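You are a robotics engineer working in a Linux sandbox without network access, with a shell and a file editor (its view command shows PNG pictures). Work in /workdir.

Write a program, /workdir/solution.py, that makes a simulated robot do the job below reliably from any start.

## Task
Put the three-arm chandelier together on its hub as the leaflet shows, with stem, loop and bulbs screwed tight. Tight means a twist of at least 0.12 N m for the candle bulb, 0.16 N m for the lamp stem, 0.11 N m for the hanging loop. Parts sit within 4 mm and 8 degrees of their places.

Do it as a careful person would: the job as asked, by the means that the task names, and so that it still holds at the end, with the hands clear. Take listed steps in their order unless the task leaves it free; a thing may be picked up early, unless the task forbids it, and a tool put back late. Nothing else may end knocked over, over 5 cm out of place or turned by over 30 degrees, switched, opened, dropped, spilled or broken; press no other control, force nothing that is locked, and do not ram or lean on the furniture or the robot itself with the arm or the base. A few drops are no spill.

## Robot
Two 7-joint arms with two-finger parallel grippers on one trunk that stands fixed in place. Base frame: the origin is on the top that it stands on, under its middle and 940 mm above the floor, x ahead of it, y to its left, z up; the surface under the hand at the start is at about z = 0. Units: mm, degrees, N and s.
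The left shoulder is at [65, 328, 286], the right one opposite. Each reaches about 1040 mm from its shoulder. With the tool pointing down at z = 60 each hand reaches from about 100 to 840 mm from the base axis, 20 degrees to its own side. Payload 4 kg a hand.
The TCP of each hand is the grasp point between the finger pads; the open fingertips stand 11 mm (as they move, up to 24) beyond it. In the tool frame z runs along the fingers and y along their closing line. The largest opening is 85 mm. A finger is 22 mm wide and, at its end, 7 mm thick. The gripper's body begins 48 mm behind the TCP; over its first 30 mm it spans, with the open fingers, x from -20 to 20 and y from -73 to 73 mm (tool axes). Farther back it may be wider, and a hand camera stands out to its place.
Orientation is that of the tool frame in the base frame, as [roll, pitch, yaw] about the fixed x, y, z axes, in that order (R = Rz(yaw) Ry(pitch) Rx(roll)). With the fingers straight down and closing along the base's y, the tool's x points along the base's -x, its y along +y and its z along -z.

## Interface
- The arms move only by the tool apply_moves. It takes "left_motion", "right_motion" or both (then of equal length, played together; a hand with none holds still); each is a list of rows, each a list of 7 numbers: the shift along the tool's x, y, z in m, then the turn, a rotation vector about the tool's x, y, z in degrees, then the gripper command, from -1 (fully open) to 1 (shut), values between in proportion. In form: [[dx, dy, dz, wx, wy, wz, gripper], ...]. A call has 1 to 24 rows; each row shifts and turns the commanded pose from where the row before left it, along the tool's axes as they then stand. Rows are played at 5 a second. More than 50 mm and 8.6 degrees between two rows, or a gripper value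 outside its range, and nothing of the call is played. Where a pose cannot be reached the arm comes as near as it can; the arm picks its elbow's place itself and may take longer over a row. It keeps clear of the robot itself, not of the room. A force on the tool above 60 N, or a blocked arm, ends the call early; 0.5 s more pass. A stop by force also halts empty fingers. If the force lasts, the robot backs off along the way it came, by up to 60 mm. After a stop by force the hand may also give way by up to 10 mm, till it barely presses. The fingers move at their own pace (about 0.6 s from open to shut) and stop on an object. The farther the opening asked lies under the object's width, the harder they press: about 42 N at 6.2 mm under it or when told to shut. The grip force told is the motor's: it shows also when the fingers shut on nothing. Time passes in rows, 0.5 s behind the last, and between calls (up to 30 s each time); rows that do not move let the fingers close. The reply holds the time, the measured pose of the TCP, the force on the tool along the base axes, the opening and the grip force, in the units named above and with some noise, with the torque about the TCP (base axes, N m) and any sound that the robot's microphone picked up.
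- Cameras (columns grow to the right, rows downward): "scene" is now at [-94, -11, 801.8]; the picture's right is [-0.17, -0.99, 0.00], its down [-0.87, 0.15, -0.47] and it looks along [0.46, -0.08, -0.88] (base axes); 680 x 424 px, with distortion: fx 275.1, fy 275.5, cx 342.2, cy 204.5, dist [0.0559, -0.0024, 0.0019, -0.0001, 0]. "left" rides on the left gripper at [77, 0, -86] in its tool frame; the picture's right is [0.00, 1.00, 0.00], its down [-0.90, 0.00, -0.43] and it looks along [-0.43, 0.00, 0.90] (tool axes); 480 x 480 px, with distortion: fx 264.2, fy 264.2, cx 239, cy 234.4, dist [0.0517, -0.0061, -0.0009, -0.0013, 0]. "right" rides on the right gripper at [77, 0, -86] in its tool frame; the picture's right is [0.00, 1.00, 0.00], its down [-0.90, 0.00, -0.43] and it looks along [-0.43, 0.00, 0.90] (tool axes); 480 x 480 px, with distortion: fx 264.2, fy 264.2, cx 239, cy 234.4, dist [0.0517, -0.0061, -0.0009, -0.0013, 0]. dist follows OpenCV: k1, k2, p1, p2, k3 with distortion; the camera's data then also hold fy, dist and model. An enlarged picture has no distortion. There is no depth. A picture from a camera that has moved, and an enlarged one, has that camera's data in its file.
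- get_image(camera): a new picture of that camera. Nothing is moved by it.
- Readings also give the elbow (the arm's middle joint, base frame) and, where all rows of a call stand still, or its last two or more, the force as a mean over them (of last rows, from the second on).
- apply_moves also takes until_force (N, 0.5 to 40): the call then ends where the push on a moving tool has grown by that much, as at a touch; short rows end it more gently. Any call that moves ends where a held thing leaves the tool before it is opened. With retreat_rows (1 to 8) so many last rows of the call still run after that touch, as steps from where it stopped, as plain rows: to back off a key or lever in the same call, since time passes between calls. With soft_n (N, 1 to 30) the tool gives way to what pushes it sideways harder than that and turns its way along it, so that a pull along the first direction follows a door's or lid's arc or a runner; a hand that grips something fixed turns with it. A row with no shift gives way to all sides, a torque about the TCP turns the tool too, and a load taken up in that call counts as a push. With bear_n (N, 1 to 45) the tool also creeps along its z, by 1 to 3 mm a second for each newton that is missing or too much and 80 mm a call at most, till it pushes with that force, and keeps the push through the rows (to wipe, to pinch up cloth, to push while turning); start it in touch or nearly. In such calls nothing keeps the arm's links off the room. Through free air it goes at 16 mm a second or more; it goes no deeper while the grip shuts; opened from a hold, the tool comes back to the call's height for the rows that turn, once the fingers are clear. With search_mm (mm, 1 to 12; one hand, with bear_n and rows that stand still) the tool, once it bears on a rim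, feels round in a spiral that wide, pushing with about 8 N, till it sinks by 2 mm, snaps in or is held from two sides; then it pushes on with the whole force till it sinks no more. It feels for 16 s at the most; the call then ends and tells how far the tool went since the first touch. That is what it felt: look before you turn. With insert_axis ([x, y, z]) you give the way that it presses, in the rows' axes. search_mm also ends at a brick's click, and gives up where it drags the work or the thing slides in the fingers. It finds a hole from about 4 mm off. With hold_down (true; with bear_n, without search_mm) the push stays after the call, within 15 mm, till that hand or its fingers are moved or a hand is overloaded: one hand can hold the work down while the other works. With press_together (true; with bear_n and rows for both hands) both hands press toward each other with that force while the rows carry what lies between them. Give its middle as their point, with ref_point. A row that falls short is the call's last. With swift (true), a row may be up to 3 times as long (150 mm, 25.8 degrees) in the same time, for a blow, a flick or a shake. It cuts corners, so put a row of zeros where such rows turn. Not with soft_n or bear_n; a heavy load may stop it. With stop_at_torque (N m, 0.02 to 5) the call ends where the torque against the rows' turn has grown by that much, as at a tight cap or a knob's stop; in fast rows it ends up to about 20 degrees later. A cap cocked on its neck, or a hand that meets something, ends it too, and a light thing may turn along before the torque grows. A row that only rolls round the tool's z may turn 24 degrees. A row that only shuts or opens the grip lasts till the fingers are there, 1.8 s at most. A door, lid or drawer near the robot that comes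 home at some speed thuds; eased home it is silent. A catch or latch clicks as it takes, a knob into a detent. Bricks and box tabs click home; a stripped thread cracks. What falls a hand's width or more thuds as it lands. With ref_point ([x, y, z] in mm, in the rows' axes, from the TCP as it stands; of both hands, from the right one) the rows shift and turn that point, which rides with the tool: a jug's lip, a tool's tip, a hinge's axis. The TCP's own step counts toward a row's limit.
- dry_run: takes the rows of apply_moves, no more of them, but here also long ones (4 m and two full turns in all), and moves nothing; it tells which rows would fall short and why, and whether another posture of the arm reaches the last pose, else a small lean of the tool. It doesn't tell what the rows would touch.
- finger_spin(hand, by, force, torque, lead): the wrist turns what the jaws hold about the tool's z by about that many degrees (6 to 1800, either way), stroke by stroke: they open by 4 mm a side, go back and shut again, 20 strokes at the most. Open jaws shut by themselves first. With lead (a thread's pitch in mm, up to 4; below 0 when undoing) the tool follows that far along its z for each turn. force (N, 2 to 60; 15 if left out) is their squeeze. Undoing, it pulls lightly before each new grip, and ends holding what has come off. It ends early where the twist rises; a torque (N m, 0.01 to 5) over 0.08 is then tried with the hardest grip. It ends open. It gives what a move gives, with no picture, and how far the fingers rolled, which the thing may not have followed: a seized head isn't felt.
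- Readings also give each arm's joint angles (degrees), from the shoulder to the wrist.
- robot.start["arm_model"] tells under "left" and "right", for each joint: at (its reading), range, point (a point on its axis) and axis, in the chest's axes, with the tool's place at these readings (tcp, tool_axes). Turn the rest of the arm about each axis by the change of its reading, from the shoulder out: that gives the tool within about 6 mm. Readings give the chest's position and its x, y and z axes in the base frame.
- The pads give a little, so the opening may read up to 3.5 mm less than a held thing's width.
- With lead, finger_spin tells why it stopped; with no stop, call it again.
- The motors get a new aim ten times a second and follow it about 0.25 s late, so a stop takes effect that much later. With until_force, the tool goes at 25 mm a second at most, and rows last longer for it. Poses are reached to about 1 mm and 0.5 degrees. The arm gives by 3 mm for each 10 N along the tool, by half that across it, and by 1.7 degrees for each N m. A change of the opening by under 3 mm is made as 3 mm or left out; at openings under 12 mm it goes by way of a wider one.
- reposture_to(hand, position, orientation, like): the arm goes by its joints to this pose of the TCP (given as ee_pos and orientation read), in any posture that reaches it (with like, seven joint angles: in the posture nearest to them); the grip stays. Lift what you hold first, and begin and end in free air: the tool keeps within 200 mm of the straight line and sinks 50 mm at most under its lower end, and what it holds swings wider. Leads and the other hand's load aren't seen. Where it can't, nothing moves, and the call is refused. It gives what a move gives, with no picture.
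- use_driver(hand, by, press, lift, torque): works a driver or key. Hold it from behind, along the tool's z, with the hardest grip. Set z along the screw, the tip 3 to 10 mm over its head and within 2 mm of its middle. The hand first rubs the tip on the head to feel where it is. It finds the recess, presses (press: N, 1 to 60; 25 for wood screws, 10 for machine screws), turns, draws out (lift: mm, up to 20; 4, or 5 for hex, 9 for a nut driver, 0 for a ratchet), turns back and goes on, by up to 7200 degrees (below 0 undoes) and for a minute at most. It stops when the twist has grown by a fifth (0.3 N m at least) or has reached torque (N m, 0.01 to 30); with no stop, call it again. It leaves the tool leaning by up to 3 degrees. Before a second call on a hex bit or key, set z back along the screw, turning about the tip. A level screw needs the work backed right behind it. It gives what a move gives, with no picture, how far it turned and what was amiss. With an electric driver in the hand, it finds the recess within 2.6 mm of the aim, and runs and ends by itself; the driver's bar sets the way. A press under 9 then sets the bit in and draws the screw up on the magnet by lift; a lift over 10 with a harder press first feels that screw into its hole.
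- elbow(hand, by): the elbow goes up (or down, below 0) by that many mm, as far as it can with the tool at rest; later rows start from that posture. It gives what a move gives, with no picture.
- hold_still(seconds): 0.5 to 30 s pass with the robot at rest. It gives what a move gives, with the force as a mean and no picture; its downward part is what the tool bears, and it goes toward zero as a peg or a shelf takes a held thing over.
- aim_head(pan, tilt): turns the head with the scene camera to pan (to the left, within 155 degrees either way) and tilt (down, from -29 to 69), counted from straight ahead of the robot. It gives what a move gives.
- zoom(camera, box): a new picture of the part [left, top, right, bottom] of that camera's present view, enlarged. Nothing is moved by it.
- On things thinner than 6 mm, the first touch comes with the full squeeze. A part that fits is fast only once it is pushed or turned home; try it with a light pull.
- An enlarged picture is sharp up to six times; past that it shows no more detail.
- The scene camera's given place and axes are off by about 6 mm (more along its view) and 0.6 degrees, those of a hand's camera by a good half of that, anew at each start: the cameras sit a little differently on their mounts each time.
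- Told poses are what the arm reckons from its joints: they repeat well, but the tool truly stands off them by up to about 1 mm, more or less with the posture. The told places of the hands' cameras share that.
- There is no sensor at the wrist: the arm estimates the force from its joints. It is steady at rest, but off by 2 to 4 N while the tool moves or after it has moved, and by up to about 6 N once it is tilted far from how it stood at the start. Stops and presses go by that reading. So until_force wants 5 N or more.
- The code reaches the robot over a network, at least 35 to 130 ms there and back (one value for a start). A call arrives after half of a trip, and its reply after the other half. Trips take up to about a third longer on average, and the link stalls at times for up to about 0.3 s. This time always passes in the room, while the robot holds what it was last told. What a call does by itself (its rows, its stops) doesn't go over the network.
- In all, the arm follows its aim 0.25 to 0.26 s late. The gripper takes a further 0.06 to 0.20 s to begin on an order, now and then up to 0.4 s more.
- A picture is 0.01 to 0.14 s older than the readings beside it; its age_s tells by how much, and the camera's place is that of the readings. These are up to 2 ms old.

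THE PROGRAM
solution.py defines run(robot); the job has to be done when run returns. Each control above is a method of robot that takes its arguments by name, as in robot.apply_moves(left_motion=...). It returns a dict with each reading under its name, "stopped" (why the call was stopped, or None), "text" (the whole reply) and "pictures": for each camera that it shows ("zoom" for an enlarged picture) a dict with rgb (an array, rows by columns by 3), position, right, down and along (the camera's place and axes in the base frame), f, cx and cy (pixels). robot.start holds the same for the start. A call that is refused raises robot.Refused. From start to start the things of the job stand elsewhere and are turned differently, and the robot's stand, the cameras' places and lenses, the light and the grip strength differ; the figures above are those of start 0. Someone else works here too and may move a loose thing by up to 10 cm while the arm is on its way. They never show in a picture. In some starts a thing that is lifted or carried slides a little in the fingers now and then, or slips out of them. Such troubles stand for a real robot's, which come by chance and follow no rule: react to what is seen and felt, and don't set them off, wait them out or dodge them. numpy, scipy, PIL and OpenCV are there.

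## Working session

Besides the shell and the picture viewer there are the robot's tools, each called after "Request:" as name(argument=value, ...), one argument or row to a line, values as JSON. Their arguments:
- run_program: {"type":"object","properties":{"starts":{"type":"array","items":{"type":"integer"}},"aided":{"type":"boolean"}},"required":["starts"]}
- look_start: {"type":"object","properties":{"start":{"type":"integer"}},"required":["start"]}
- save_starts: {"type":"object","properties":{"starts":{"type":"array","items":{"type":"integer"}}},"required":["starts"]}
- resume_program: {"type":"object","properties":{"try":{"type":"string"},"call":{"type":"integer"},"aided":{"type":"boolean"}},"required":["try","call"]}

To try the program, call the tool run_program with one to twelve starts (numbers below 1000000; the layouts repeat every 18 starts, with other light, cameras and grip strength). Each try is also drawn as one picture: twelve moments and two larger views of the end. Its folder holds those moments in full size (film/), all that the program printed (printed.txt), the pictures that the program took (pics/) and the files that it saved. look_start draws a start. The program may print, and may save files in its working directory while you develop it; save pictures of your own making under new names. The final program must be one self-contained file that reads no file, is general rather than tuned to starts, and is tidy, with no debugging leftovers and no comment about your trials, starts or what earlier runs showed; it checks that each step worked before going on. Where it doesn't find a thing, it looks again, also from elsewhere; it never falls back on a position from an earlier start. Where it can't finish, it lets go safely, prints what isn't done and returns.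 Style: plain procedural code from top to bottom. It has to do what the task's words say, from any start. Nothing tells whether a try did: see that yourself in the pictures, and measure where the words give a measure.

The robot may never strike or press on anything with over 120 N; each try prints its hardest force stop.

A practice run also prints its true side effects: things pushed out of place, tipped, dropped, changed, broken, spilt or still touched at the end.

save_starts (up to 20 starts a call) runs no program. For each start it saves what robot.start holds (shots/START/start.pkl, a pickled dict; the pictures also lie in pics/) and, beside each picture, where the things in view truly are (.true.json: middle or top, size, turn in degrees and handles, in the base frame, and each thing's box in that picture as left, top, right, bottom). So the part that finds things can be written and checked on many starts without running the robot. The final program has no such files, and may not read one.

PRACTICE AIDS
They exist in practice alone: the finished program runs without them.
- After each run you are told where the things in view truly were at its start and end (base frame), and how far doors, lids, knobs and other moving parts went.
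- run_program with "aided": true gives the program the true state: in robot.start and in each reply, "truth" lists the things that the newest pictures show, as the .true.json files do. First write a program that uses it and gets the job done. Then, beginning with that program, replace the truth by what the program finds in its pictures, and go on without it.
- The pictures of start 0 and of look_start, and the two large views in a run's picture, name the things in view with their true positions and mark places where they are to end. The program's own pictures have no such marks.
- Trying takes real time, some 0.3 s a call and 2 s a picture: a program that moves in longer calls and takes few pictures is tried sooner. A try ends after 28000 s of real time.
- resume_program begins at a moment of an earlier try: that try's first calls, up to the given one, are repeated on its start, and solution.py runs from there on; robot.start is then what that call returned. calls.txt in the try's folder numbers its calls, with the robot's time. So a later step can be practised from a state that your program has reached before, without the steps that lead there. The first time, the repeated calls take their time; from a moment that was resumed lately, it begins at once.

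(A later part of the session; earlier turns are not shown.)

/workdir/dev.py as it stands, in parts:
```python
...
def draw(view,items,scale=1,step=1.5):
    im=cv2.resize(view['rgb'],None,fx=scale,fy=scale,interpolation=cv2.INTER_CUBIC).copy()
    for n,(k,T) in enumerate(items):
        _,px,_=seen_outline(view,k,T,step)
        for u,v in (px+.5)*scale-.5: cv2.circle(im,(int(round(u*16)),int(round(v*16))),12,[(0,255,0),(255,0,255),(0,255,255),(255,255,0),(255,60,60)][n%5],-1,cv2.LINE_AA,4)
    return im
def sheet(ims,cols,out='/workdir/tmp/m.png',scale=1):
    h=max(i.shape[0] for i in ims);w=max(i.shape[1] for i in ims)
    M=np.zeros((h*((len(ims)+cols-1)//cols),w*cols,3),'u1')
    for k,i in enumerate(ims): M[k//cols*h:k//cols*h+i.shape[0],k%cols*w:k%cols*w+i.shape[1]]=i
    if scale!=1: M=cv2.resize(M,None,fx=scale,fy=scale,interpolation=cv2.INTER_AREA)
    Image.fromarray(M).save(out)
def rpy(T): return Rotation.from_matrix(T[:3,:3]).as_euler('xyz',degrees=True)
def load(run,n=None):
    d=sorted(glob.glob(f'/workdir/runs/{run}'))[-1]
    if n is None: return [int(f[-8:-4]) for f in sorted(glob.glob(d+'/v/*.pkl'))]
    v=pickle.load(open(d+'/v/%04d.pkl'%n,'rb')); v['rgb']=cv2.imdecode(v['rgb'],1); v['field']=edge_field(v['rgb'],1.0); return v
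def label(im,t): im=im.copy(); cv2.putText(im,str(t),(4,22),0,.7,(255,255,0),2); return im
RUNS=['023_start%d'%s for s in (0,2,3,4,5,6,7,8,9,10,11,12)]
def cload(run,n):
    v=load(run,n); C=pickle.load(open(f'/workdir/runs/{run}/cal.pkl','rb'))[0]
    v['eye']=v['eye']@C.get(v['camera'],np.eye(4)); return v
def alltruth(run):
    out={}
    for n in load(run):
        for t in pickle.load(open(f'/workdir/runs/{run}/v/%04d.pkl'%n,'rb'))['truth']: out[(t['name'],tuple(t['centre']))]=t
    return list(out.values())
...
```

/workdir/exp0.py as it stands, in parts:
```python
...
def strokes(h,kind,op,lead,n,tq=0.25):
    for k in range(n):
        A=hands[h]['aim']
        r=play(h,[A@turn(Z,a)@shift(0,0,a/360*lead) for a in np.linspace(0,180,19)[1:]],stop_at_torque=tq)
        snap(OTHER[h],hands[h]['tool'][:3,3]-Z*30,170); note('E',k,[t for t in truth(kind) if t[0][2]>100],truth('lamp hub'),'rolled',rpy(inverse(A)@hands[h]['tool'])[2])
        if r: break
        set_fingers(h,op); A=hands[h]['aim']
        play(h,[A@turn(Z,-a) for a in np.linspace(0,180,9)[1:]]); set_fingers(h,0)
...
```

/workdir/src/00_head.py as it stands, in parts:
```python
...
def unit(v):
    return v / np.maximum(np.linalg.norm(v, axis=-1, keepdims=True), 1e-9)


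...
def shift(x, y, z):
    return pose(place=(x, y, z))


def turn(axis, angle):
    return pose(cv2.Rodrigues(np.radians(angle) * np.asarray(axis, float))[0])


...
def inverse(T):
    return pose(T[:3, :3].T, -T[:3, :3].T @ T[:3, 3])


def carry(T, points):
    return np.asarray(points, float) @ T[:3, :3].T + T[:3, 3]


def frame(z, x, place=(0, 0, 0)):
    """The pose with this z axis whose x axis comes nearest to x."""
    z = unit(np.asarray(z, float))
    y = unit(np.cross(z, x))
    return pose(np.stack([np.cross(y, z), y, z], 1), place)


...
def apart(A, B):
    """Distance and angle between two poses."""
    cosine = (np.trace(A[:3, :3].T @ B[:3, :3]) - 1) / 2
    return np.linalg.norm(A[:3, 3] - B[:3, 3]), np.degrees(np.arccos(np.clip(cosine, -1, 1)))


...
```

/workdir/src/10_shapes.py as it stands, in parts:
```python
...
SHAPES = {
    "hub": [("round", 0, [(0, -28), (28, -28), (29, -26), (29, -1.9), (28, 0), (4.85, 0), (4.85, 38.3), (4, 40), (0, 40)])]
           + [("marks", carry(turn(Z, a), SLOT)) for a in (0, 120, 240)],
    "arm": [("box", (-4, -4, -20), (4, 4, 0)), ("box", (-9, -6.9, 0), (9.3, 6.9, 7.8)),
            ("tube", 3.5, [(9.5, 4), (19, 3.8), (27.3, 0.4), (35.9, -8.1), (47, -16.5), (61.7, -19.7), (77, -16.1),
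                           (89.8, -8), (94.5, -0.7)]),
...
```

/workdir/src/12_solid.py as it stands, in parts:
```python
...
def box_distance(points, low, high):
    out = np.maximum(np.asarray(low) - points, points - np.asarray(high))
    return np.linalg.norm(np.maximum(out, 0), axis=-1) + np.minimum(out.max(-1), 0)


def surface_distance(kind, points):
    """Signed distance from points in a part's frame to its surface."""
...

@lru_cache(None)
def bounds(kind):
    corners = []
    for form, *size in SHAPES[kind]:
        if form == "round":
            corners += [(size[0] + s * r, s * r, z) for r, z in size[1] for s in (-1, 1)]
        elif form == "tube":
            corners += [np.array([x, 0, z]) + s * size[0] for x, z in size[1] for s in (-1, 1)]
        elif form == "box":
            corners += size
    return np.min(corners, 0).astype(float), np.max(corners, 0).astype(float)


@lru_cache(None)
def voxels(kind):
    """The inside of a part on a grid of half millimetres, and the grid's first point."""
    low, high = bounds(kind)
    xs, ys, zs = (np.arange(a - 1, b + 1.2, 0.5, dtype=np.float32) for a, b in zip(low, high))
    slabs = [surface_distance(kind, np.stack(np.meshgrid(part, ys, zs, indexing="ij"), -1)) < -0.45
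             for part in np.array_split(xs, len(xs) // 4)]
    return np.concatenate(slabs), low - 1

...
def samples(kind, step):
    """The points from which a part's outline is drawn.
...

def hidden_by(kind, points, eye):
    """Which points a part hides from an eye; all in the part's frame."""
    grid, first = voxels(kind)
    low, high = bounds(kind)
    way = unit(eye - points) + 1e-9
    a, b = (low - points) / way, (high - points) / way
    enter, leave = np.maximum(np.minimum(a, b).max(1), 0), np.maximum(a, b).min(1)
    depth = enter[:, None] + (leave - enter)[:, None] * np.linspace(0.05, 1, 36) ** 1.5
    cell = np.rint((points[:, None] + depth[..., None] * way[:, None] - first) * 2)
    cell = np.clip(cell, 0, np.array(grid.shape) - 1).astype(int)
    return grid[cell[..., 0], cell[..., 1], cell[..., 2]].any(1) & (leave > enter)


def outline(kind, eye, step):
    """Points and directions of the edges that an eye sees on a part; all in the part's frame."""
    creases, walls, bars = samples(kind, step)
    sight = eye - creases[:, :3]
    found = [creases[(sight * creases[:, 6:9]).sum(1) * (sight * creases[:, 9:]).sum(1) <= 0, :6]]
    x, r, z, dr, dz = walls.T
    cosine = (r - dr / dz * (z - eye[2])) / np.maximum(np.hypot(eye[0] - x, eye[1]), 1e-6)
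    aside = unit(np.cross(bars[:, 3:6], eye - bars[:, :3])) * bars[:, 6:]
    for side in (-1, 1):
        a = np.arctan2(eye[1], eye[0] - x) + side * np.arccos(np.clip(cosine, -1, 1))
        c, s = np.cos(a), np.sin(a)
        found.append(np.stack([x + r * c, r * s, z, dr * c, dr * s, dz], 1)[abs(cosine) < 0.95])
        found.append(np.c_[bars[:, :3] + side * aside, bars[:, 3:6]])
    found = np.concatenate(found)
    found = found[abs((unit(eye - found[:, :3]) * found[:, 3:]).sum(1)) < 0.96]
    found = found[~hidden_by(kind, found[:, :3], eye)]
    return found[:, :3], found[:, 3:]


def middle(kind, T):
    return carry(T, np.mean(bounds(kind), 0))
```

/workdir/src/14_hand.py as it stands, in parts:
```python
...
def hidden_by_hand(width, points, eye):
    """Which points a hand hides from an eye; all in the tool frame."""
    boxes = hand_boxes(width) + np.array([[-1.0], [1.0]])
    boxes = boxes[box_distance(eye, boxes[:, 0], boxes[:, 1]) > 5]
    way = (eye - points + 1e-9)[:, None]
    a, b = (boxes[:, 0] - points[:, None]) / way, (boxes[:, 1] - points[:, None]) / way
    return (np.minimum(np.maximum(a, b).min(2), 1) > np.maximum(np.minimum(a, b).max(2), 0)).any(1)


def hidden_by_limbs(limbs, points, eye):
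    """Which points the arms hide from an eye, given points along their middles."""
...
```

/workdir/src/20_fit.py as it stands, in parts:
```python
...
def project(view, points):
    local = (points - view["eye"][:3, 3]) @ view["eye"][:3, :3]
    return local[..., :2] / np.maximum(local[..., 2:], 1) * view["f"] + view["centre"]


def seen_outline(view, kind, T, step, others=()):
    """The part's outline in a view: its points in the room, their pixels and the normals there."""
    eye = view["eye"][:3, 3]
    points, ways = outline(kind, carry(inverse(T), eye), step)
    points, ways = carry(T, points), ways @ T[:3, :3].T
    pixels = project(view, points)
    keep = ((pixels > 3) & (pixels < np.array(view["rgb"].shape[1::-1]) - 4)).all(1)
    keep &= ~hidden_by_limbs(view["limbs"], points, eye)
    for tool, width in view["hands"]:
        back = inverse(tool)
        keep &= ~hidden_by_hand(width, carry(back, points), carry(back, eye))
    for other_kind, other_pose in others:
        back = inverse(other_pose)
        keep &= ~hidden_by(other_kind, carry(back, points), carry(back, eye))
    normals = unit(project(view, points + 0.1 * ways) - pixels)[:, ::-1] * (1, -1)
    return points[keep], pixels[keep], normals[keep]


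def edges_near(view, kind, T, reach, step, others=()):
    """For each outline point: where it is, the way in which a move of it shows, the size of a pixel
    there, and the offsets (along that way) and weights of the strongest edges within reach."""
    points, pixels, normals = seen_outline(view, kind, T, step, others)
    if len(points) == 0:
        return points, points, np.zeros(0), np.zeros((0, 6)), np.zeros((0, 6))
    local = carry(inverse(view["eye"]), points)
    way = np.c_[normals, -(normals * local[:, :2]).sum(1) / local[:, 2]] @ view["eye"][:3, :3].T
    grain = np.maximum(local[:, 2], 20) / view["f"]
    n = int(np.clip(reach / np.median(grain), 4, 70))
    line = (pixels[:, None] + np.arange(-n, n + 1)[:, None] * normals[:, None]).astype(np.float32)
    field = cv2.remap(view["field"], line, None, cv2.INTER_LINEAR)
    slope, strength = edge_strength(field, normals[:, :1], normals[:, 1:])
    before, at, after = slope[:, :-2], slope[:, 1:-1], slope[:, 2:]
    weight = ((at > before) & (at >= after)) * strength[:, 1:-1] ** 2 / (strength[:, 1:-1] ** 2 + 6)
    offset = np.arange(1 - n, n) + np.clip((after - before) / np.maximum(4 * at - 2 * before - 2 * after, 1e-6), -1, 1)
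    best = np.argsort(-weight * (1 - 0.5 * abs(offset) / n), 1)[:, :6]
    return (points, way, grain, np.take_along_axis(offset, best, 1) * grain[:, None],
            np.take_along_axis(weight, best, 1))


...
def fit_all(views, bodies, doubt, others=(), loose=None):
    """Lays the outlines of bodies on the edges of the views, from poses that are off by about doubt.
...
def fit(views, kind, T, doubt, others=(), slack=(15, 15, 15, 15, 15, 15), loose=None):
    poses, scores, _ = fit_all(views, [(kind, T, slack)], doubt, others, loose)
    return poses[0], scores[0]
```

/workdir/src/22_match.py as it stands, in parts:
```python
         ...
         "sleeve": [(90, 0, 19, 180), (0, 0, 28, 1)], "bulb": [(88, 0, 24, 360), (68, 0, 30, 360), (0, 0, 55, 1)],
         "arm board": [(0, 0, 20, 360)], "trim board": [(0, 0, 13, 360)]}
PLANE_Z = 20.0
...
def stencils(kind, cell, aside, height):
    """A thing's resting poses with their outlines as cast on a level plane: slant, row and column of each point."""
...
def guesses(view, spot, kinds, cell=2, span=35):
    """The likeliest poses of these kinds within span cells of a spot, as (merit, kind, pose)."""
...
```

View /workdir/tmp/m.png

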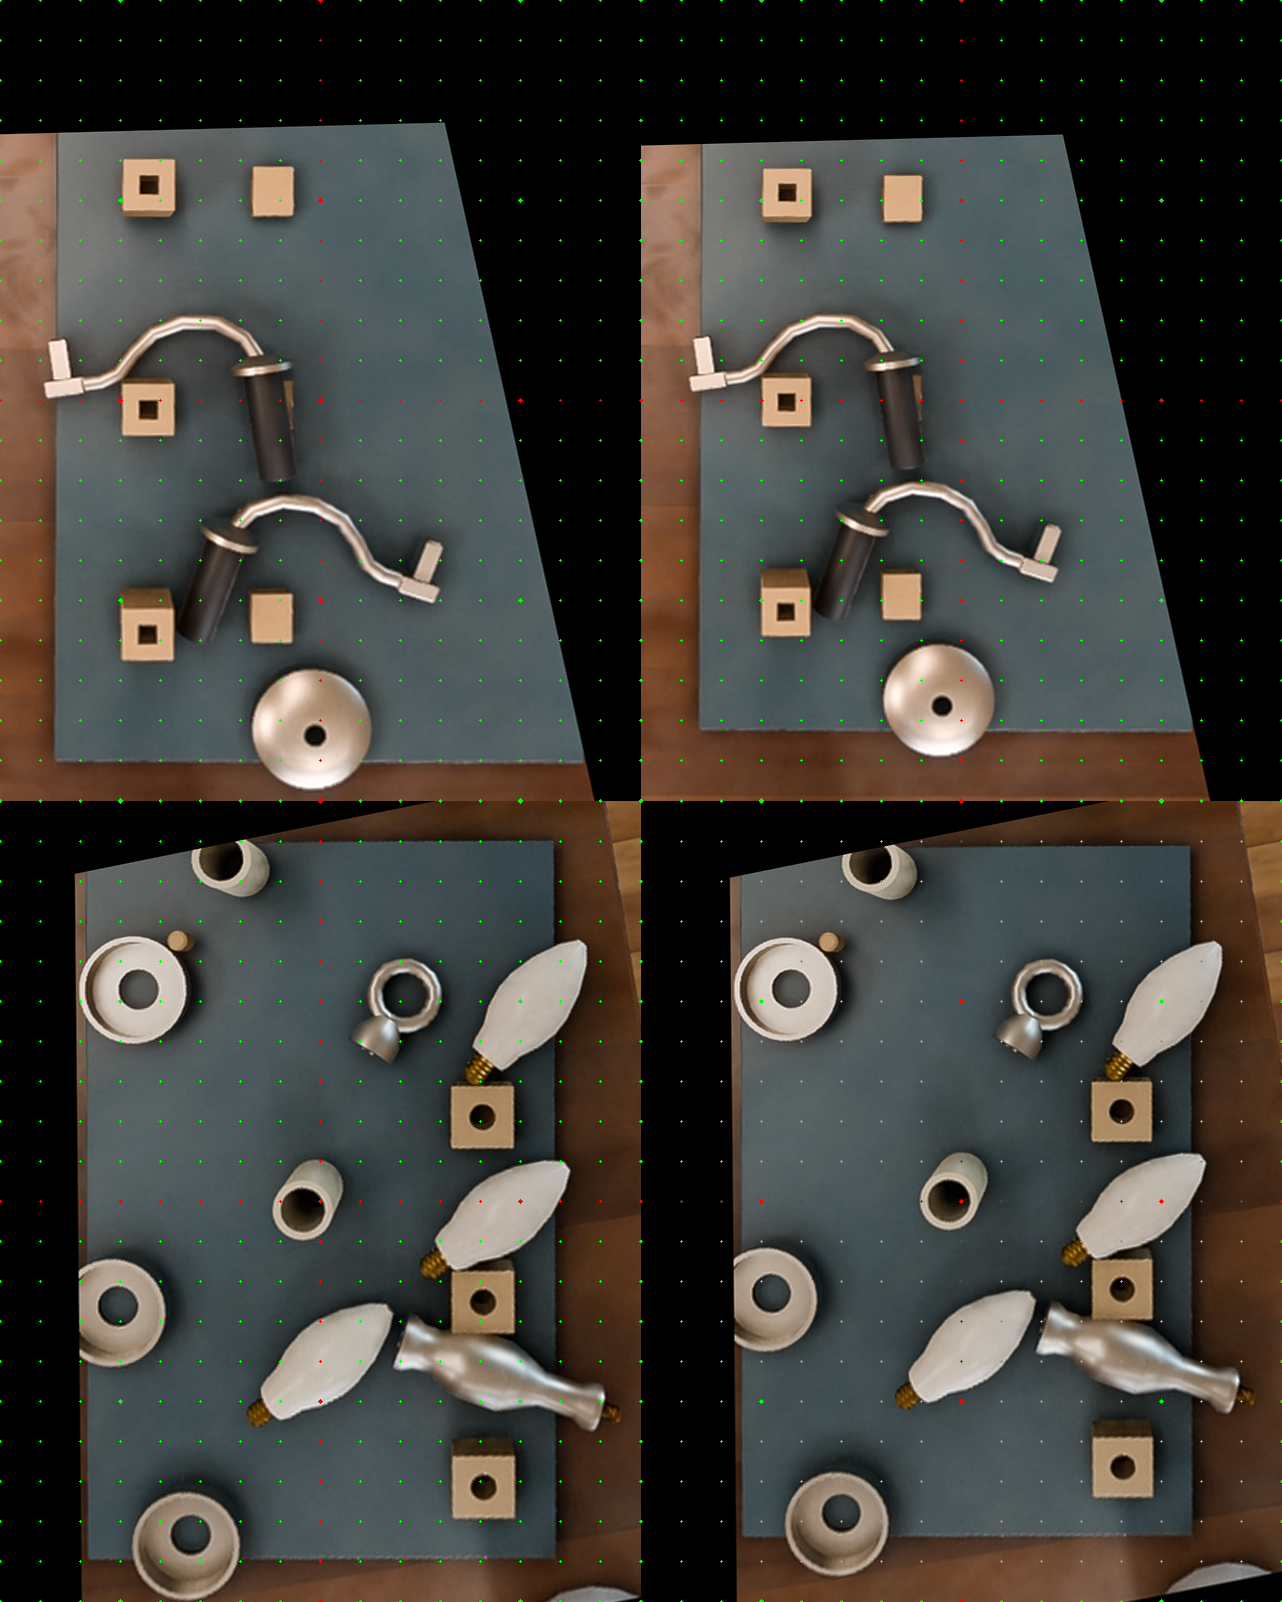

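```bash
cd /workdir && python3 - <<'E'
import re
s=open('src/10_shapes.py').read()
s=s.rstrip('\n')+'''
# The two boards with their holders, and the hub's jig, as boxes: x, y, length, width, bottom, top.
STANDS = {
    "arm board": [(0, 0, 265, 360, 0, 9)] + [(x, y, length, 24, 9, top) for y in (-105, 0, 105)
                                             for x, length, top in ((-87.5, 24, 41), (-25.5, 20, 17))],
    "trim board": [(0, 0, 235, 360, 0, 9), (-67.5, 130, 9, 9, 9, 24)] + [(80.5, y, 30, 30, 9, 27) for y in (-132, -44, 44)],
    "jig": [(0, 0, 130, 130, 0, 10), (0, 0, 70, 70, 10, 52)],
}
SHAPES.update({kind: [("box", (x - a / 2, y - b / 2, bottom), (x + a / 2, y + b / 2, top))
                      for x, y, a, b, bottom, top in boxes] for kind, boxes in STANDS.items()})


'''
open('src/10_shapes.py','w').write(s)
s=open('src/12_solid.py').read()
s=s.replace('''def hidden_by(kind, points, eye):
    """Which points a part hides from an eye; all in the part's frame."""
''','''def hidden_by_boxes(boxes, points, eye):
    way = (eye - points + 1e-9)[:, None]
    a, b = (boxes[:, 0] - points[:, None]) / way, (boxes[:, 1] - points[:, None]) / way
    return (np.minimum(np.maximum(a, b).min(2), 1) > np.maximum(np.minimum(a, b).max(2), 0)).any(1)


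def hidden_by(kind, points, eye):
    """Which points a part hides from an eye; all in the part's frame."""
    if kind in STANDS:
        return hidden_by_boxes(np.array([box[1:] for box in SHAPES[kind]]) + [[0.3], [-0.3]], points, eye)
''')
open('src/12_solid.py','w').write(s)
s=open('src/14_hand.py').read()
s=s.replace('''    boxes = boxes[box_distance(eye, boxes[:, 0], boxes[:, 1]) > 5]
    way = (eye - points + 1e-9)[:, None]
    a, b = (boxes[:, 0] - points[:, None]) / way, (boxes[:, 1] - points[:, None]) / way
    return (np.minimum(np.maximum(a, b).min(2), 1) > np.maximum(np.minimum(a, b).max(2), 0)).any(1)
''','''    return hidden_by_boxes(boxes[box_distance(eye, boxes[:, 0], boxes[:, 1]) > 5], points, eye)
''')
open('src/14_hand.py','w').write(s)
E
cat > t3.py <<'E'
exec(open('dev.py').read())
def setshape(kind):
    SHAPES[kind]=[("box", (x - a / 2, y - b / 2, bottom), (x + a / 2, y + b / 2, top)) for x, y, a, b, bottom, top in STANDS[kind]]; samples.cache_clear(); bounds.cache_clear()
for kind,name,N in(('arm board','lamp arm board',(33,37,40,43,47,50)),('trim board','lamp trim board',(79,83,86,89,93,96)),('jig','lamp hub',(12,15,18,21,24,27,30,53))):
    D=[]
    for run in RUNS[:4]:
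        t=[t for t in alltruth(run) if t['name']==name][0]; V=[cload(run,n) for n in N]
        T,s=fit(V,kind,shift(*t['centre'][:2],0)@turn(Z,t['yaw']),1.5,slack=(5,5,.1,.02,.02,2)); D.append((V,T)); print(kind,t['centre'],t['yaw'],T[:3,3],rpy(T),round(s,2))
    for i,box in enumerate(STANDS[kind]):
        box=np.array(box,float)
        def sc(b):
            STANDS['t']=[tuple(b)]; setshape('t'); tot=0
            for V,T in D:
                for v in V:
                    _,_,g,o,w=edges_near(v,'t',T,2,2,[(kind,T)] if 0 else ()); tot+=(w*np.exp(-.5*(o/.6)**2)).max(1,initial=0).sum()
            return tot
        for j in (5,0,1,2,3,5):
            ds=np.arange(-4,4.1,.5) if j==5 or kind=='jig' else np.arange(-1.5,1.6,.5); box[j]+=ds[np.argmax([sc(box+np.eye(6)[j]*d) for d in ds])]
        print('  ',box,flush=True)
E
time python3 t3.py
```

```text
arm board [357.0, 225.0, 20.0] -90.0 [355.8  225.42  -0.13] [  0.    -0.01 -90.79] 0.81
arm board [328.0, 253.0, 20.0] -91.0 [328.09 252.68  -0.13] [  0.    -0.01 -91.31] 0.76
arm board [370.0, 249.0, 20.0] -92.0 [369.24 249.04  -0.12] [ -0.    -0.01 -92.12] 0.77
arm board [357.0, 231.0, 20.0] -88.0 [357.18 231.49  -0.18] [  0.    -0.01 -88.46] 0.83
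   [  0.   -0.5 265.  360.    0.    7.5]
   [ -87.5 -105.    24.    24.     9.    40. ]
   [ -25.5 -105.    20.    23.5    9.    17. ]
   [-88.   0.  24.  24.   9.  40.]
   [-25.5   0.   19.5  23.5   9.   16.5]
   [-87.5 105.5  24.   24.    9.   41. ]
   [-25.5 105.   19.5  24.    9.   17. ]
trim board [353.0, -265.0, 13.0] -92.0 [ 353.65 -266.55   -0.01] [  0.    -0.01 -91.64] 0.7
trim board [353.0, -265.0, 13.0] -92.0 [ 352.78 -264.6    -0.4 ] [  0.02  -0.   -91.82] 0.71
trim board [327.0, -241.0, 13.0] -101.0 [ 327.71 -240.96   -0.24] [   0.     -0.   -100.92] 0.68
trim board [353.0, -265.0, 13.0] -92.0 [ 352.51 -263.86   -0.2 ] [  0.01  -0.01 -91.91] 0.74
   [  0.    0.  235.  360.    0.    7.5]
   [-67.5 129.5   8.5   9.    9.   22. ]
   [  80.5 -133.5   30.    29.5    9.    26.5]
   [ 80.5 -44.5  30.5  30.    9.   26. ]
   [80.5 44.  30.  30.   9.  25. ]
jig [357.0, 2.0, 73.0] -92.0 [356.47   2.93  -0.3 ] [ -0.    -0.   -92.21] 0.76
jig [357.0, 2.0, 73.0] -92.0 [356.78   1.33   0.14] [  0.01  -0.01 -92.05] 0.77
jig [357.0, 2.0, 73.0] -92.0 [356.65   1.78  -0.07] [ -0.02  -0.01 -92.12] 0.76
jig [357.0, 2.0, 73.0] -92.0 [357.33   2.24  -0.34] [ -0.01  -0.   -92.09] 0.75
   [  0.    0.  129.5 130.    0.   10.5]
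   [ 0.   0.  69.5 69.5 10.  51.5]
real	0m37.613s
user	0m41.895s
sys	0m0.084s
```

```bash
cd /workdir && python3 - <<'E'
s=open('src/10_shapes.py').read()
a=s.index('STANDS = {'); b=s.index('SHAPES.update')
s=s[:a]+'''STANDS = {
    "arm board": [(0, 0, 265, 360, 0, 8.5)] + [(x, y, length, 24, 8.5, top) for y in (-105, 0, 105)
                                               for x, length, top in ((-87.5, 24, 40.5), (-25.5, 20, 17))],
    "trim board": [(0, 0, 235, 360, 0, 8.5), (-67.5, 130, 9, 9, 8.5, 22.5)]
                  + [(80.5, y, 30, 30, 8.5, 26.5) for y in (-133, -44.5, 44.5)],
    "jig": [(0, 0, 130, 130, 0, 10), (0, 0, 70, 70, 10, 52)],
}
'''+s[b:]
open('src/10_shapes.py','w').write(s)
s=open('src/12_solid.py').read()
s+='''@lru_cache(None)
def skin(kind):
    """Points spread over a part's surface, or along a stand's edges."""
    creases, walls, bars = samples(kind, 4.0)
    points = [creases[:, :3]]
    for x, r, z, _, _ in walls:
        a = np.linspace(0, 2 * np.pi, int(r * 1.3) + 3, endpoint=False)
        points.append(np.c_[x + r * np.cos(a), r * np.sin(a), z + 0 * a])
    for a in np.arange(6) * np.pi / 3:
        points.append(bars[:, :3] + bars[:, 6:] * (np.cos(a) * Y + np.sin(a) * np.cross(bars[:, 3:6], Y)))
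    return np.concatenate(points)


def gap(kind, T, other_kind, other_pose):
    """The least distance between a part and another thing; below zero where they overlap."""
    points = carry(inverse(other_pose) @ T, skin(kind))
    rough = box_distance(points, *bounds(other_kind))
    return rough.min() if rough.min() > 15 else surface_distance(other_kind, points[rough < 25]).min()


'''
open('src/12_solid.py','w').write(s)
E
cat > t4.py <<'E'
exec(open('dev.py').read())
print({k:len(skin(k)) for k in SHAPES})
for s in range(14):
    TR={}
    for f in glob.glob(f'shots/{s}/pics/*.true.json'):
        d=json.load(open(f)); d=d if isinstance(d,list) else d.get('things',d)
        for t in d: TR[(t['name'],tuple(t.get('centre',(0,))))]=t
    if f'023_start{s}' in RUNS:
        for t in alltruth(f'023_start{s}'): TR[(t['name'],tuple(t['centre']))]=t
    hy=[t for t in TR.values() if t['name']=='lamp hub']; hy=hy[0]['centre'][1] if hy else 0
    print(s,hy,' '.join('%s(%d,%d,%d)%s'%(t['name'].split()[-1][:3],t['centre'][0],t['centre'][1]-hy,t['centre'][2],t['tilt'] or '') for k,t in sorted(TR.items()) if t['name'].split()[-1] in SHAPES and 'lamp hub'!=t['name']))
E
python3 t4.py
```

```text
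{'hub': 638, 'arm': 616, 'cover': 411, 'stem': 689, 'loop': 341, 'cup': 290, 'sleeve': 312, 'bulb': 604, 'arm board': 1028, 'trim board': 888, 'jig': 464}
0 2.0 bul(297,-288,26)90 bul(420,-246,26)90 bul(504,-349,26)90 sle(171,-392,23) sle(274,-133,23) sle(557,-235,13)90 cup(163,-208,12)15 cup(310,-198,15) cup(389,-139,12)15 loo(441,-308,17)101 cov(421,307,17) arm(188,141,14)96 arm(343,223,23)80 arm(601,115,10)96 ste(497,-163,25)90
1 -98.0 bul(133,-183,17)90 bul(307,-283,26)90 bul(505,-273,26)90 sle(163,-164,23) sle(363,-289,32) sle(460,-346,32) cup(228,-162,15) cup(408,-153,15) loo(438,-263,17)101 cov(333,182,17) arm(158,202,17)106 arm(276,312,36)96 arm(423,63,16)96 ste(502,-355,25)90
2 2.0 bul(250,-361,26)90 bul(305,-346,56) bul(512,-232,26)90 sle(299,-132,23) sle(336,-215,32) sle(407,-244,32) cup(161,-136,11)13 cup(248,-247,15) cup(481,-159,15) loo(367,-389,13)88 cov(215,122,17) arm(179,264,21)106 arm(397,213,23)96 arm(550,246,11)90 ste(467,-369,25)90
3 2.0 bul(253,-230,26)90 bul(306,-327,26)90 bul(401,-361,26)90 sle(335,-242,32) sle(498,-237,32) sle(541,-323,23) cup(178,-148,15) cup(296,-135,15) cup(449,-176,15) loo(416,-300,17)101 cov(211,258,17) arm(284,258,19)96 arm(374,322,22)89 arm(460,-11,16)96 ste(229,-319,24)90
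4 2.0 bul(278,-295,26)90 bul(342,-220,26)90 bul(378,-403,17)90 sle(158,-277,23) sle(336,-105,13)90 sle(498,-157,32) cup(216,-143,15)22 cup(436,-353,15) cup(538,-285,14)19 loo(335,-319,17)101 cov(271,117,17) arm(355,408,10)96 arm(365,168,19)96 arm(545,172,15)96 ste(533,-214,25)76
5 2.0 bul(160,-141,17)90 bul(427,-354,26)90 bul(547,-306,17)90 sle(239,-154,32) sle(365,-366,32) sle(528,-224,32) cup(244,-274,15) cup(305,-174,15) cup(385,-143,13)18 loo(272,-366,17)101 cov(383,144,17) arm(171,184,13)106 arm(371,298,60)2 arm(484,356,18)103 ste(445,-243,25)90
6 2.0 bul(255,-309,26)90 bul(340,-350,34)61 bul(467,-412,17)76 sle(177,-276,32) sle(242,-368,32) sle(242,-221,32) cup(167,-129,11)13 cup(310,-198,15) cup(477,-301,15) loo(514,-222,17)101 cov(211,123,15)15 arm(148,388,10)96 arm(365,340,23)98 arm(374,123,17)106 ste(446,-181,25)90
7 2.0 bul(136,-255,17)90 bul(466,-314,26)90 bul(516,-125,17)89 sle(393,-277,32) sle(472,-113,13)90 sle(556,-257,13)90 cup(219,-155,15) cup(335,-268,15) cup(399,-145,14)19 loo(530,-313,13)88 cov(201,212,17) arm(137,363,13)106 arm(323,222,19)96 arm(439,173,19)96 ste(349,-399,17)86
8 -98.0 bul(148,-303,18)97 bul(304,-287,26)90 bul(429,-417,17)90 sle(241,-256,32) sle(342,-396,23) sle(526,-191,32) cup(316,-169,15) cup(403,-155,15) cup(412,-287,15) loo(546,-289,12)113 cov(445,163,17) arm(107,154,10)96 arm(365,284,60)1 arm(470,288,60)1 ste(514,-353,25)90
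9 -98.0 bul(249,-372,26)90 bul(275,-186,26)90 bul(397,-312,26)90 sle(155,-381,23) sle(265,-285,32) sle(342,-256,32) cup(201,-237,15) cup(398,-182,15) cup(459,-366,15) loo(523,-343,16)97 cov(530,116,17) arm(190,300,19)99 arm(202,239,19)79 arm(334,206,19)96 jig(357,0,26) ste(448,-96,16)90
10 -98.0 bul(209,-368,52) bul(219,-283,26)90 bul(401,-163,26)90 sle(122,-351,13)90 sle(201,-200,32) sle(558,-220,13)90 cup(227,-131,12)14 cup(330,-216,15) cup(410,-260,15) loo(512,-317,17)101 cov(404,247,17) arm(110,338,10)96 arm(481,352,19)98 arm(583,153,13)106 jig(357,0,26) ste(442,-350,25)90
11 2.0 bul(173,-353,26)90 bul(294,-115,17)87 bul(397,-298,27)98 sle(202,-271,32) sle(314,-381,32) sle(482,-382,32) cup(219,-191,15) cup(310,-275,15) cup(380,-187,15) loo(527,-162,13)112 cov(189,116,14)13 arm(200,218,19)97 arm(351,108,17)102 arm(445,297,23)96 ste(514,-261,25)90
12 2.0 bul(265,-375,26)90 bul(355,-348,26)90 bul(439,-370,26)90 sle(176,-283,32) sle(270,-103,13)90 sle(525,-251,32) cup(191,-140,14)21 cup(282,-216,15) cup(422,-180,15) loo(178,-370,15)99 cov(193,191,17) arm(352,296,19)96 arm(468,230,19)96 arm(598,205,12)89 ste(528,-321,25)90
13 2.0 bul(150,-365,18)97 bul(390,-191,26)90 bul(550,-210,17)90 sle(129,-298,13)90 sle(453,-111,13)90 sle(510,-384,32) cup(180,-132,12)15 cup(278,-265,15) cup(323,-151,15) loo(450,-343,17)101 cov(505,123,16)17 arm(245,167,19)96 arm(290,257,23)96 arm(373,274,31)96 ste(287,-375,25)90
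```

```bash
cd /workdir && python3 - <<'E'
s=open('src/20_fit.py').read()
a=s.index('def seen_outline'); b=s.index('def edges_near')
s=s[:a]+'''def visible(view, points, others=()):
    """Which points a view shows, with the robot and these other things (kind, pose) in the way."""
    eye = view["eye"][:3, 3]
    pixels = project(view, points)
    keep = ((pixels > 3) & (pixels < np.array(view["rgb"].shape[1::-1]) - 4)).all(1)
    keep &= ~hidden_by_limbs(view["limbs"], points, eye)
    for tool, width in view["hands"]:
        back = inverse(tool)
        keep &= ~hidden_by_hand(width, carry(back, points), carry(back, eye))
    for kind, T in others:
        back = inverse(T)
        keep &= ~hidden_by(kind, carry(back, points), carry(back, eye))
    return keep


def seen_outline(view, kind, T, step, others=()):
    """The part's outline in a view: its points in the room, their pixels and the normals there."""
    points, ways = outline(kind, carry(inverse(T), view["eye"][:3, 3]), step)
    points, ways = carry(T, points), ways @ T[:3, :3].T
    pixels = project(view, points)
    normals = unit(project(view, points + 0.1 * ways) - pixels)[:, ::-1] * (1, -1)
    keep = visible(view, points, others)
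    return points[keep], pixels[keep], normals[keep]


'''+s[b:]
open('src/20_fit.py','w').write(s)
s=open('src/12_solid.py').read()
a=s.index('    depth = enter[:, None]'); b=s.index('def outline')
s=s[:a]+'''    hidden = leave > enter
    if hidden.any():
        depth = enter[hidden, None] + (leave - enter)[hidden, None] * np.linspace(0.05, 1, 36) ** 1.5
        cell = np.rint((points[hidden, None] + depth[..., None] * way[hidden, None] - first) * 2)
        cell = np.clip(cell, 0, np.array(grid.shape) - 1).astype(int)
        hidden[hidden] = grid[cell[..., 0], cell[..., 1], cell[..., 2]].any(1)
    return hidden


'''+s[b:]
s=s.replace("hidden[hidden] =","hidden[hidden.copy()] =")
open('src/12_solid.py','w').write(s)
s=open('src/22_match.py').read()
s+='''def best_views(views, point, radius, count):
    """The views, each from a place of its own, that best show what lies within a radius of a point."""
    def rating(view):
        sight = view["eye"][:3, 3] - point
        shown = visible(view, point + radius * np.array([0 * X, X, -X, Y, -Y])).mean()
        return shown ** 3 * unit(sight)[2] / max(np.linalg.norm(sight) / view["f"], radius / 60)

    chosen = []
    for worth, view in sorted(((rating(view), view) for view in views), key=lambda pair: -pair[0]):
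        if worth > 0.02 and all(apart(view["eye"], other["eye"])[0] > 40 for other in chosen):
            chosen.append(view)
    return chosen[:count]


def around(bodies, point, radius):
    """Those of the bodies (kind, pose) that come within a radius of a point."""
    return [(kind, T) for kind, T in bodies if box_distance(carry(inverse(T), point), *bounds(kind)) < radius]


def fit_resting(views, kind, T, doubt, others):
    """Fits a thing that rests among others, in the views that show it best."""
    level = kind in STANDS or kind == "hub"
    chosen = views if kind in STANDS else best_views(views, middle(kind, T), 35, 4)
    if not chosen:
        return T, 0.0
    return fit(chosen, kind, T, doubt, around(others, middle(kind, T), 90),
               (15, 15, 3, 0.3, 0.3, 10) if level else (15,) * 6)


def search(views, wanted, spots, known):
    """Looks round the spots for the wanted kinds; gives (kind, pose) for each thing that is found."""
    cell = 4 if wanted[0] in STANDS else 2
    ideas = sorted((idea for spot in spots for view in best_views(views, np.array([*spot[:2], PLANE_Z]), 40 * cell, 2)
                    for idea in guesses(view, spot, sorted(set(wanted)), cell)), key=lambda idea: -idea[0])
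    wanted, found, doubtful = list(wanted), [], []

    def free(kind, T, overlap):
        return kind in wanted and all(gap(kind, T, *other) > -overlap and gap(*other, kind, T) > -overlap
                                      and np.linalg.norm(middle(kind, T) - middle(*other)) > 8
                                      for other in around(known + found, middle(kind, T), 80) if other[0] not in STANDS)

    def accept(kind, T):
        if free(kind, T, 2.5):
            found.append((kind, T))
            wanted.remove(kind)

    for _, kind, T in ideas:
        if sum(other == kind for _, other, _ in doubtful) < 16 and free(kind, T, 8):
            T, score = fit_resting(views, kind, T, 2 * cell, known + found)
            if score > 0.25:
                T, score = fit_resting(views, kind, T, cell, known + found)
            if score > 0.66:
                accept(kind, T)
            else:
                doubtful.append((score, kind, T))
    for score, kind, T in sorted(doubtful, key=lambda idea: -idea[0]):
        if score > 0.48:
            accept(kind, T)
    return found


'''
open('src/22_match.py','w').write(s)
E
cat > t5.py <<'E'
exec(open('dev.py').read())
_fr=fit_resting; LOG=[]
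def fit_resting(*a):
    r=_fr(*a); LOG.append((a[1],a[2],*r)); return r
PARTS=['arm']*3+['cover','stem','loop']+['cup']*3+['sleeve']*3+['bulb']*3
for run in RUNS[int(sys.argv[1])::2]:
    t=time.time(); TR=alltruth(run); hub=pickle.load(open(f'runs/{run}/cal.pkl','rb'))[1]['left']
    head=[cload(run,n) for n in range(4,10)]; scan=[cload(run,n) for n in (33,37,40,43,47,50,79,83,86,89,93,96)]; wide=[cload(run,n) for n in (34,80)]
    known=[('hub',hub)]
    known+=search(scan+wide,['arm board','trim board'],[hub[:3,3]+s*260*Y for s in (1,-1)],known)
    known+=search(scan+wide,['jig'],[hub[:3,3]],[])
    _,s,c=fit_all(head,[(k,T,(.3,.3,.3,.05,.05,.05)) for k,T in known],8,loose={'scene':(8,8,8,.8,.8,.8)})
    for v in head: v['eye']=v['eye']@c['scene']
    print(run,[k for k,_ in known],np.array(s),round(time.time()-t)); LOG.clear()
    F=search(scan+head,PARTS,[(x,hub[1,3]+y) for x in (150,290,430,570) for y in range(-420,421,140)],known)
    ok=0; S=[]
    for k,T in F:
        d=min(np.linalg.norm(middle(k,T)-t_['centre']) for t_ in TR if t_['name'].endswith(k)); s=[l[3] for l in LOG if l[2] is T][0]; S.append(s); ok+=d<2.5
        if d>=2.5 or s<.66: print('   ',k,middle(k,T),round(d,1),round(s,2))
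    false=max([(round(l[3],2),l[0]) for l in LOG if min(np.linalg.norm(middle(l[0],l[2])-t_['centre']) for t_ in TR if t_['name'].endswith(l[0]))>4],default=None)
    print('  found',len(F),'ok',ok,'min',round(min(S),2),'fits',len(LOG),'best false',false,'t',round(time.time()-t),flush=True)
    pickle.dump(known+F,open(f'runs/{run}/world.pkl','wb')); stencils.cache_clear()
E
sed -i 's/"trim board": \[(0, 0, 13, 360)\]}/"trim board": [(0, 0, 13, 360)], "jig": [(0, 0, 26, 90)]}/' src/22_match.py
cat > par.sh <<'E'
export OMP_NUM_THREADS=1 OPENBLAS_NUM_THREADS=1; python3 $1 0 $2 $3 > tmp/a.txt 2>&1 & python3 $1 1 $2 $3 > tmp/b.txt 2>&1; wait; cat tmp/a.txt tmp/b.txt
E
bash par.sh t5.py
```

```text
023_start0 ['hub', 'arm board', 'trim board', 'jig'] [0.61 0.81 0.63 0.7 ] 8
    cup [ 164.24 -207.99   11.05] 2.5 0.66
    sleeve [ 559.63 -234.31   11.08] 3.5 0.75
    cup [ 194.65 -354.51   -3.26] 152.6 0.7
    arm [186.7  144.13  14.52] 1.8 0.66
    arm [600.22 117.32  11.12] 1.4 0.59
    stem [ 497.18 -161.76   24.91] 0.8 0.54
  found 14 ok 11 min 0.54 fits 98 best false (0.7, 'cup') t 26
023_start3 ['hub', 'trim board', 'arm board', 'jig'] [0.63 0.78 0.69 0.84] 8
    arm [459.85  -9.5   15.54] 0.7 0.63
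    arm [282.49 259.67  19.38] 1.6 0.62
    arm [372.49 324.41  21.84] 1.6 0.62
    stem [ 228.87 -317.45   22.92] 1.2 0.6
  found 15 ok 15 min 0.6 fits 68 best false (0.38, 'stem') t 24
023_start5 ['hub', 'arm board', 'trim board', 'jig'] [0.63 0.68 0.57 0.8 ] 8
    loop [ 272.94 -366.47   17.78] 2.8 0.79
    arm [169.86 185.54  12.8 ] 1.2 0.66
    stem [ 445.5  -241.76   24.76] 0.9 0.62
    arm [484.46 357.38  17.39] 1.0 0.6
  found 14 ok 13 min 0.6 fits 99 best false (0.57, 'arm') t 25
023_start7 ['hub', 'arm board', 'trim board', 'jig'] [0.61 0.8  0.63 0.83] 8
    loop [ 532.18 -311.71   11.47] 2.8 0.86
    arm [437.97 175.73  19.2 ] 1.3 0.64
    arm [322.11 224.67  18.9 ] 1.1 0.61
    stem [ 349.26 -397.86   14.66] 2.5 0.61
    arm [136.45 366.01  12.52] 1.2 0.59
  found 15 ok 13 min 0.59 fits 67 best false (0.34, 'stem') t 22
023_start9 ['hub', 'trim board', 'arm board', 'jig'] [0.65 0.64 0.79 0.84] 8
    sleeve [ 343.62 -354.45   29.76] 2.8 0.89
    bulb [ 250.86 -469.59   24.28] 2.6 0.73
    bulb [ 398.86 -409.5    24.12] 2.7 0.74
    bulb [ 276.19 -283.88   23.6 ] 2.7 0.73
    sleeve [ 156.91 -479.71   20.41] 3.3 0.9
    loop [ 527.79 -438.89   14.28] 5.5 0.64
    arm [189.44 203.73  18.21] 2.0 0.62
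    stem [ 448.37 -193.12   15.61] 1.0 0.59
    arm [333.26 108.62  19.56] 1.1 0.58
    arm [201.33 141.99  17.79] 1.7 0.57
  found 15 ok 9 min 0.57 fits 87 best false (0.9, 'sleeve') t 24
023_start11 ['hub', 'arm board', 'trim board', 'jig'] [0.63 0.65 0.7  0.88] 8
    loop [ 495.81 -380.56   -4.87] 223.5 0.72
    stem [ 514.57 -257.24   25.59] 1.9 0.63
    arm [445.1  300.18  23.5 ] 1.3 0.62
    bulb [ 174.39 -351.46   25.91] 1.5 0.6
    arm [351.56 110.33  16.52] 0.8 0.58
  found 14 ok 13 min 0.58 fits 99 best false (0.72, 'loop') t 25
023_start2 ['hub', 'arm board', 'trim board', 'jig'] [0.62 0.74 0.62 0.87] 8
    stem [ 466.37 -366.3    24.25] 1.2 0.61
    arm [178.88 265.45  20.78] 0.6 0.58
  found 15 ok 15 min 0.58 fits 86 best false (0.55, 'sleeve') t 24
023_start4 ['hub', 'arm board', 'trim board', 'jig'] [0.62 0.83 0.65 0.87] 8
    cup [ 215.64 -139.83   14.33] 1.4 0.66
    arm [545.25 174.51  14.55] 0.7 0.65
    stem [ 533.18 -210.87   25.21] 1.2 0.57
    bulb [ 339.07 -208.46   24.25] 10.1 0.51
  found 15 ok 14 min 0.51 fits 120 best false (0.88, 'cup') t 26
023_start6 ['hub', 'arm board', 'trim board', 'jig'] [0.64 0.71 0.61 0.79] 8
    cover [211.93 124.26  12.73] 2.6 0.75
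    arm [366.17 341.82  21.18] 2.2 0.63
    arm [149.75 389.6    9.26] 1.9 0.63
    stem [ 446.34 -179.21   25.03] 0.4 0.59
    arm [375.2  124.41  15.22] 2.2 0.57
  found 14 ok 13 min 0.57 fits 104 best false (0.53, 'sleeve') t 25
023_start8 ['hub', 'trim board', 'arm board', 'jig'] [0.7  0.56 0.8  0.85] 8
    arm [106.38  56.46  10.55] 0.9 0.63
  found 14 ok 14 min 0.63 fits 80 best false (0.56, 'arm') t 24
023_start10 ['hub', 'arm board', 'trim board', 'jig'] [0.7  0.83 0.58 0.84] 8
    stem [ 441.72 -448.25   22.65] 2.4 0.65
    arm [581.19  55.64  13.35] 2.0 0.63
    arm [109.05 242.53   8.96] 2.9 0.62
  found 15 ok 14 min 0.62 fits 89 best false (0.53, 'sleeve') t 23
023_start12 ['hub', 'arm board', 'trim board', 'jig'] [0.64 0.79 0.7  0.87] 8
    cup [ 191.18 -139.72   12.5 ] 2.3 0.65
    arm [351.02 298.49  18.33] 1.3 0.65
    bulb [333.74  10.08  25.37] 356.7 0.49
  found 15 ok 14 min 0.49 fits 92 best false (0.8, 'cup') t 24
```

```bash
cd /workdir && cat > t6.py <<'E'
exec(open('dev.py').read())
ims=[]
for s,p in ((0,(190,-360,10)),(11,(490,-380,10)),(4,(340,-215,20)),(12,(355,-350,20)),(5,(371,298,50))):
    run=f'023_start{s}'; W=pickle.load(open(f'runs/{run}/world.pkl','rb'))
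    scan=[cload(run,n) for n in (33,37,40,43,47,50,79,83,86,89,93,96)]
    B=best_views(scan,np.array(p,float),35,3)
    for v in (B+B)[:3]:
        im=draw(v,W[4:],2); u,w=(project(v,np.array(p,float))*2).astype(int); im=np.pad(im,((200,200),(240,240),(0,0)))[w+50:w+350,u:u+480]; ims.append(label(im,f'{s} {v["n"]}'))
sheet(ims,3)
E
python3 t6.py
```

```text
(no output)
```

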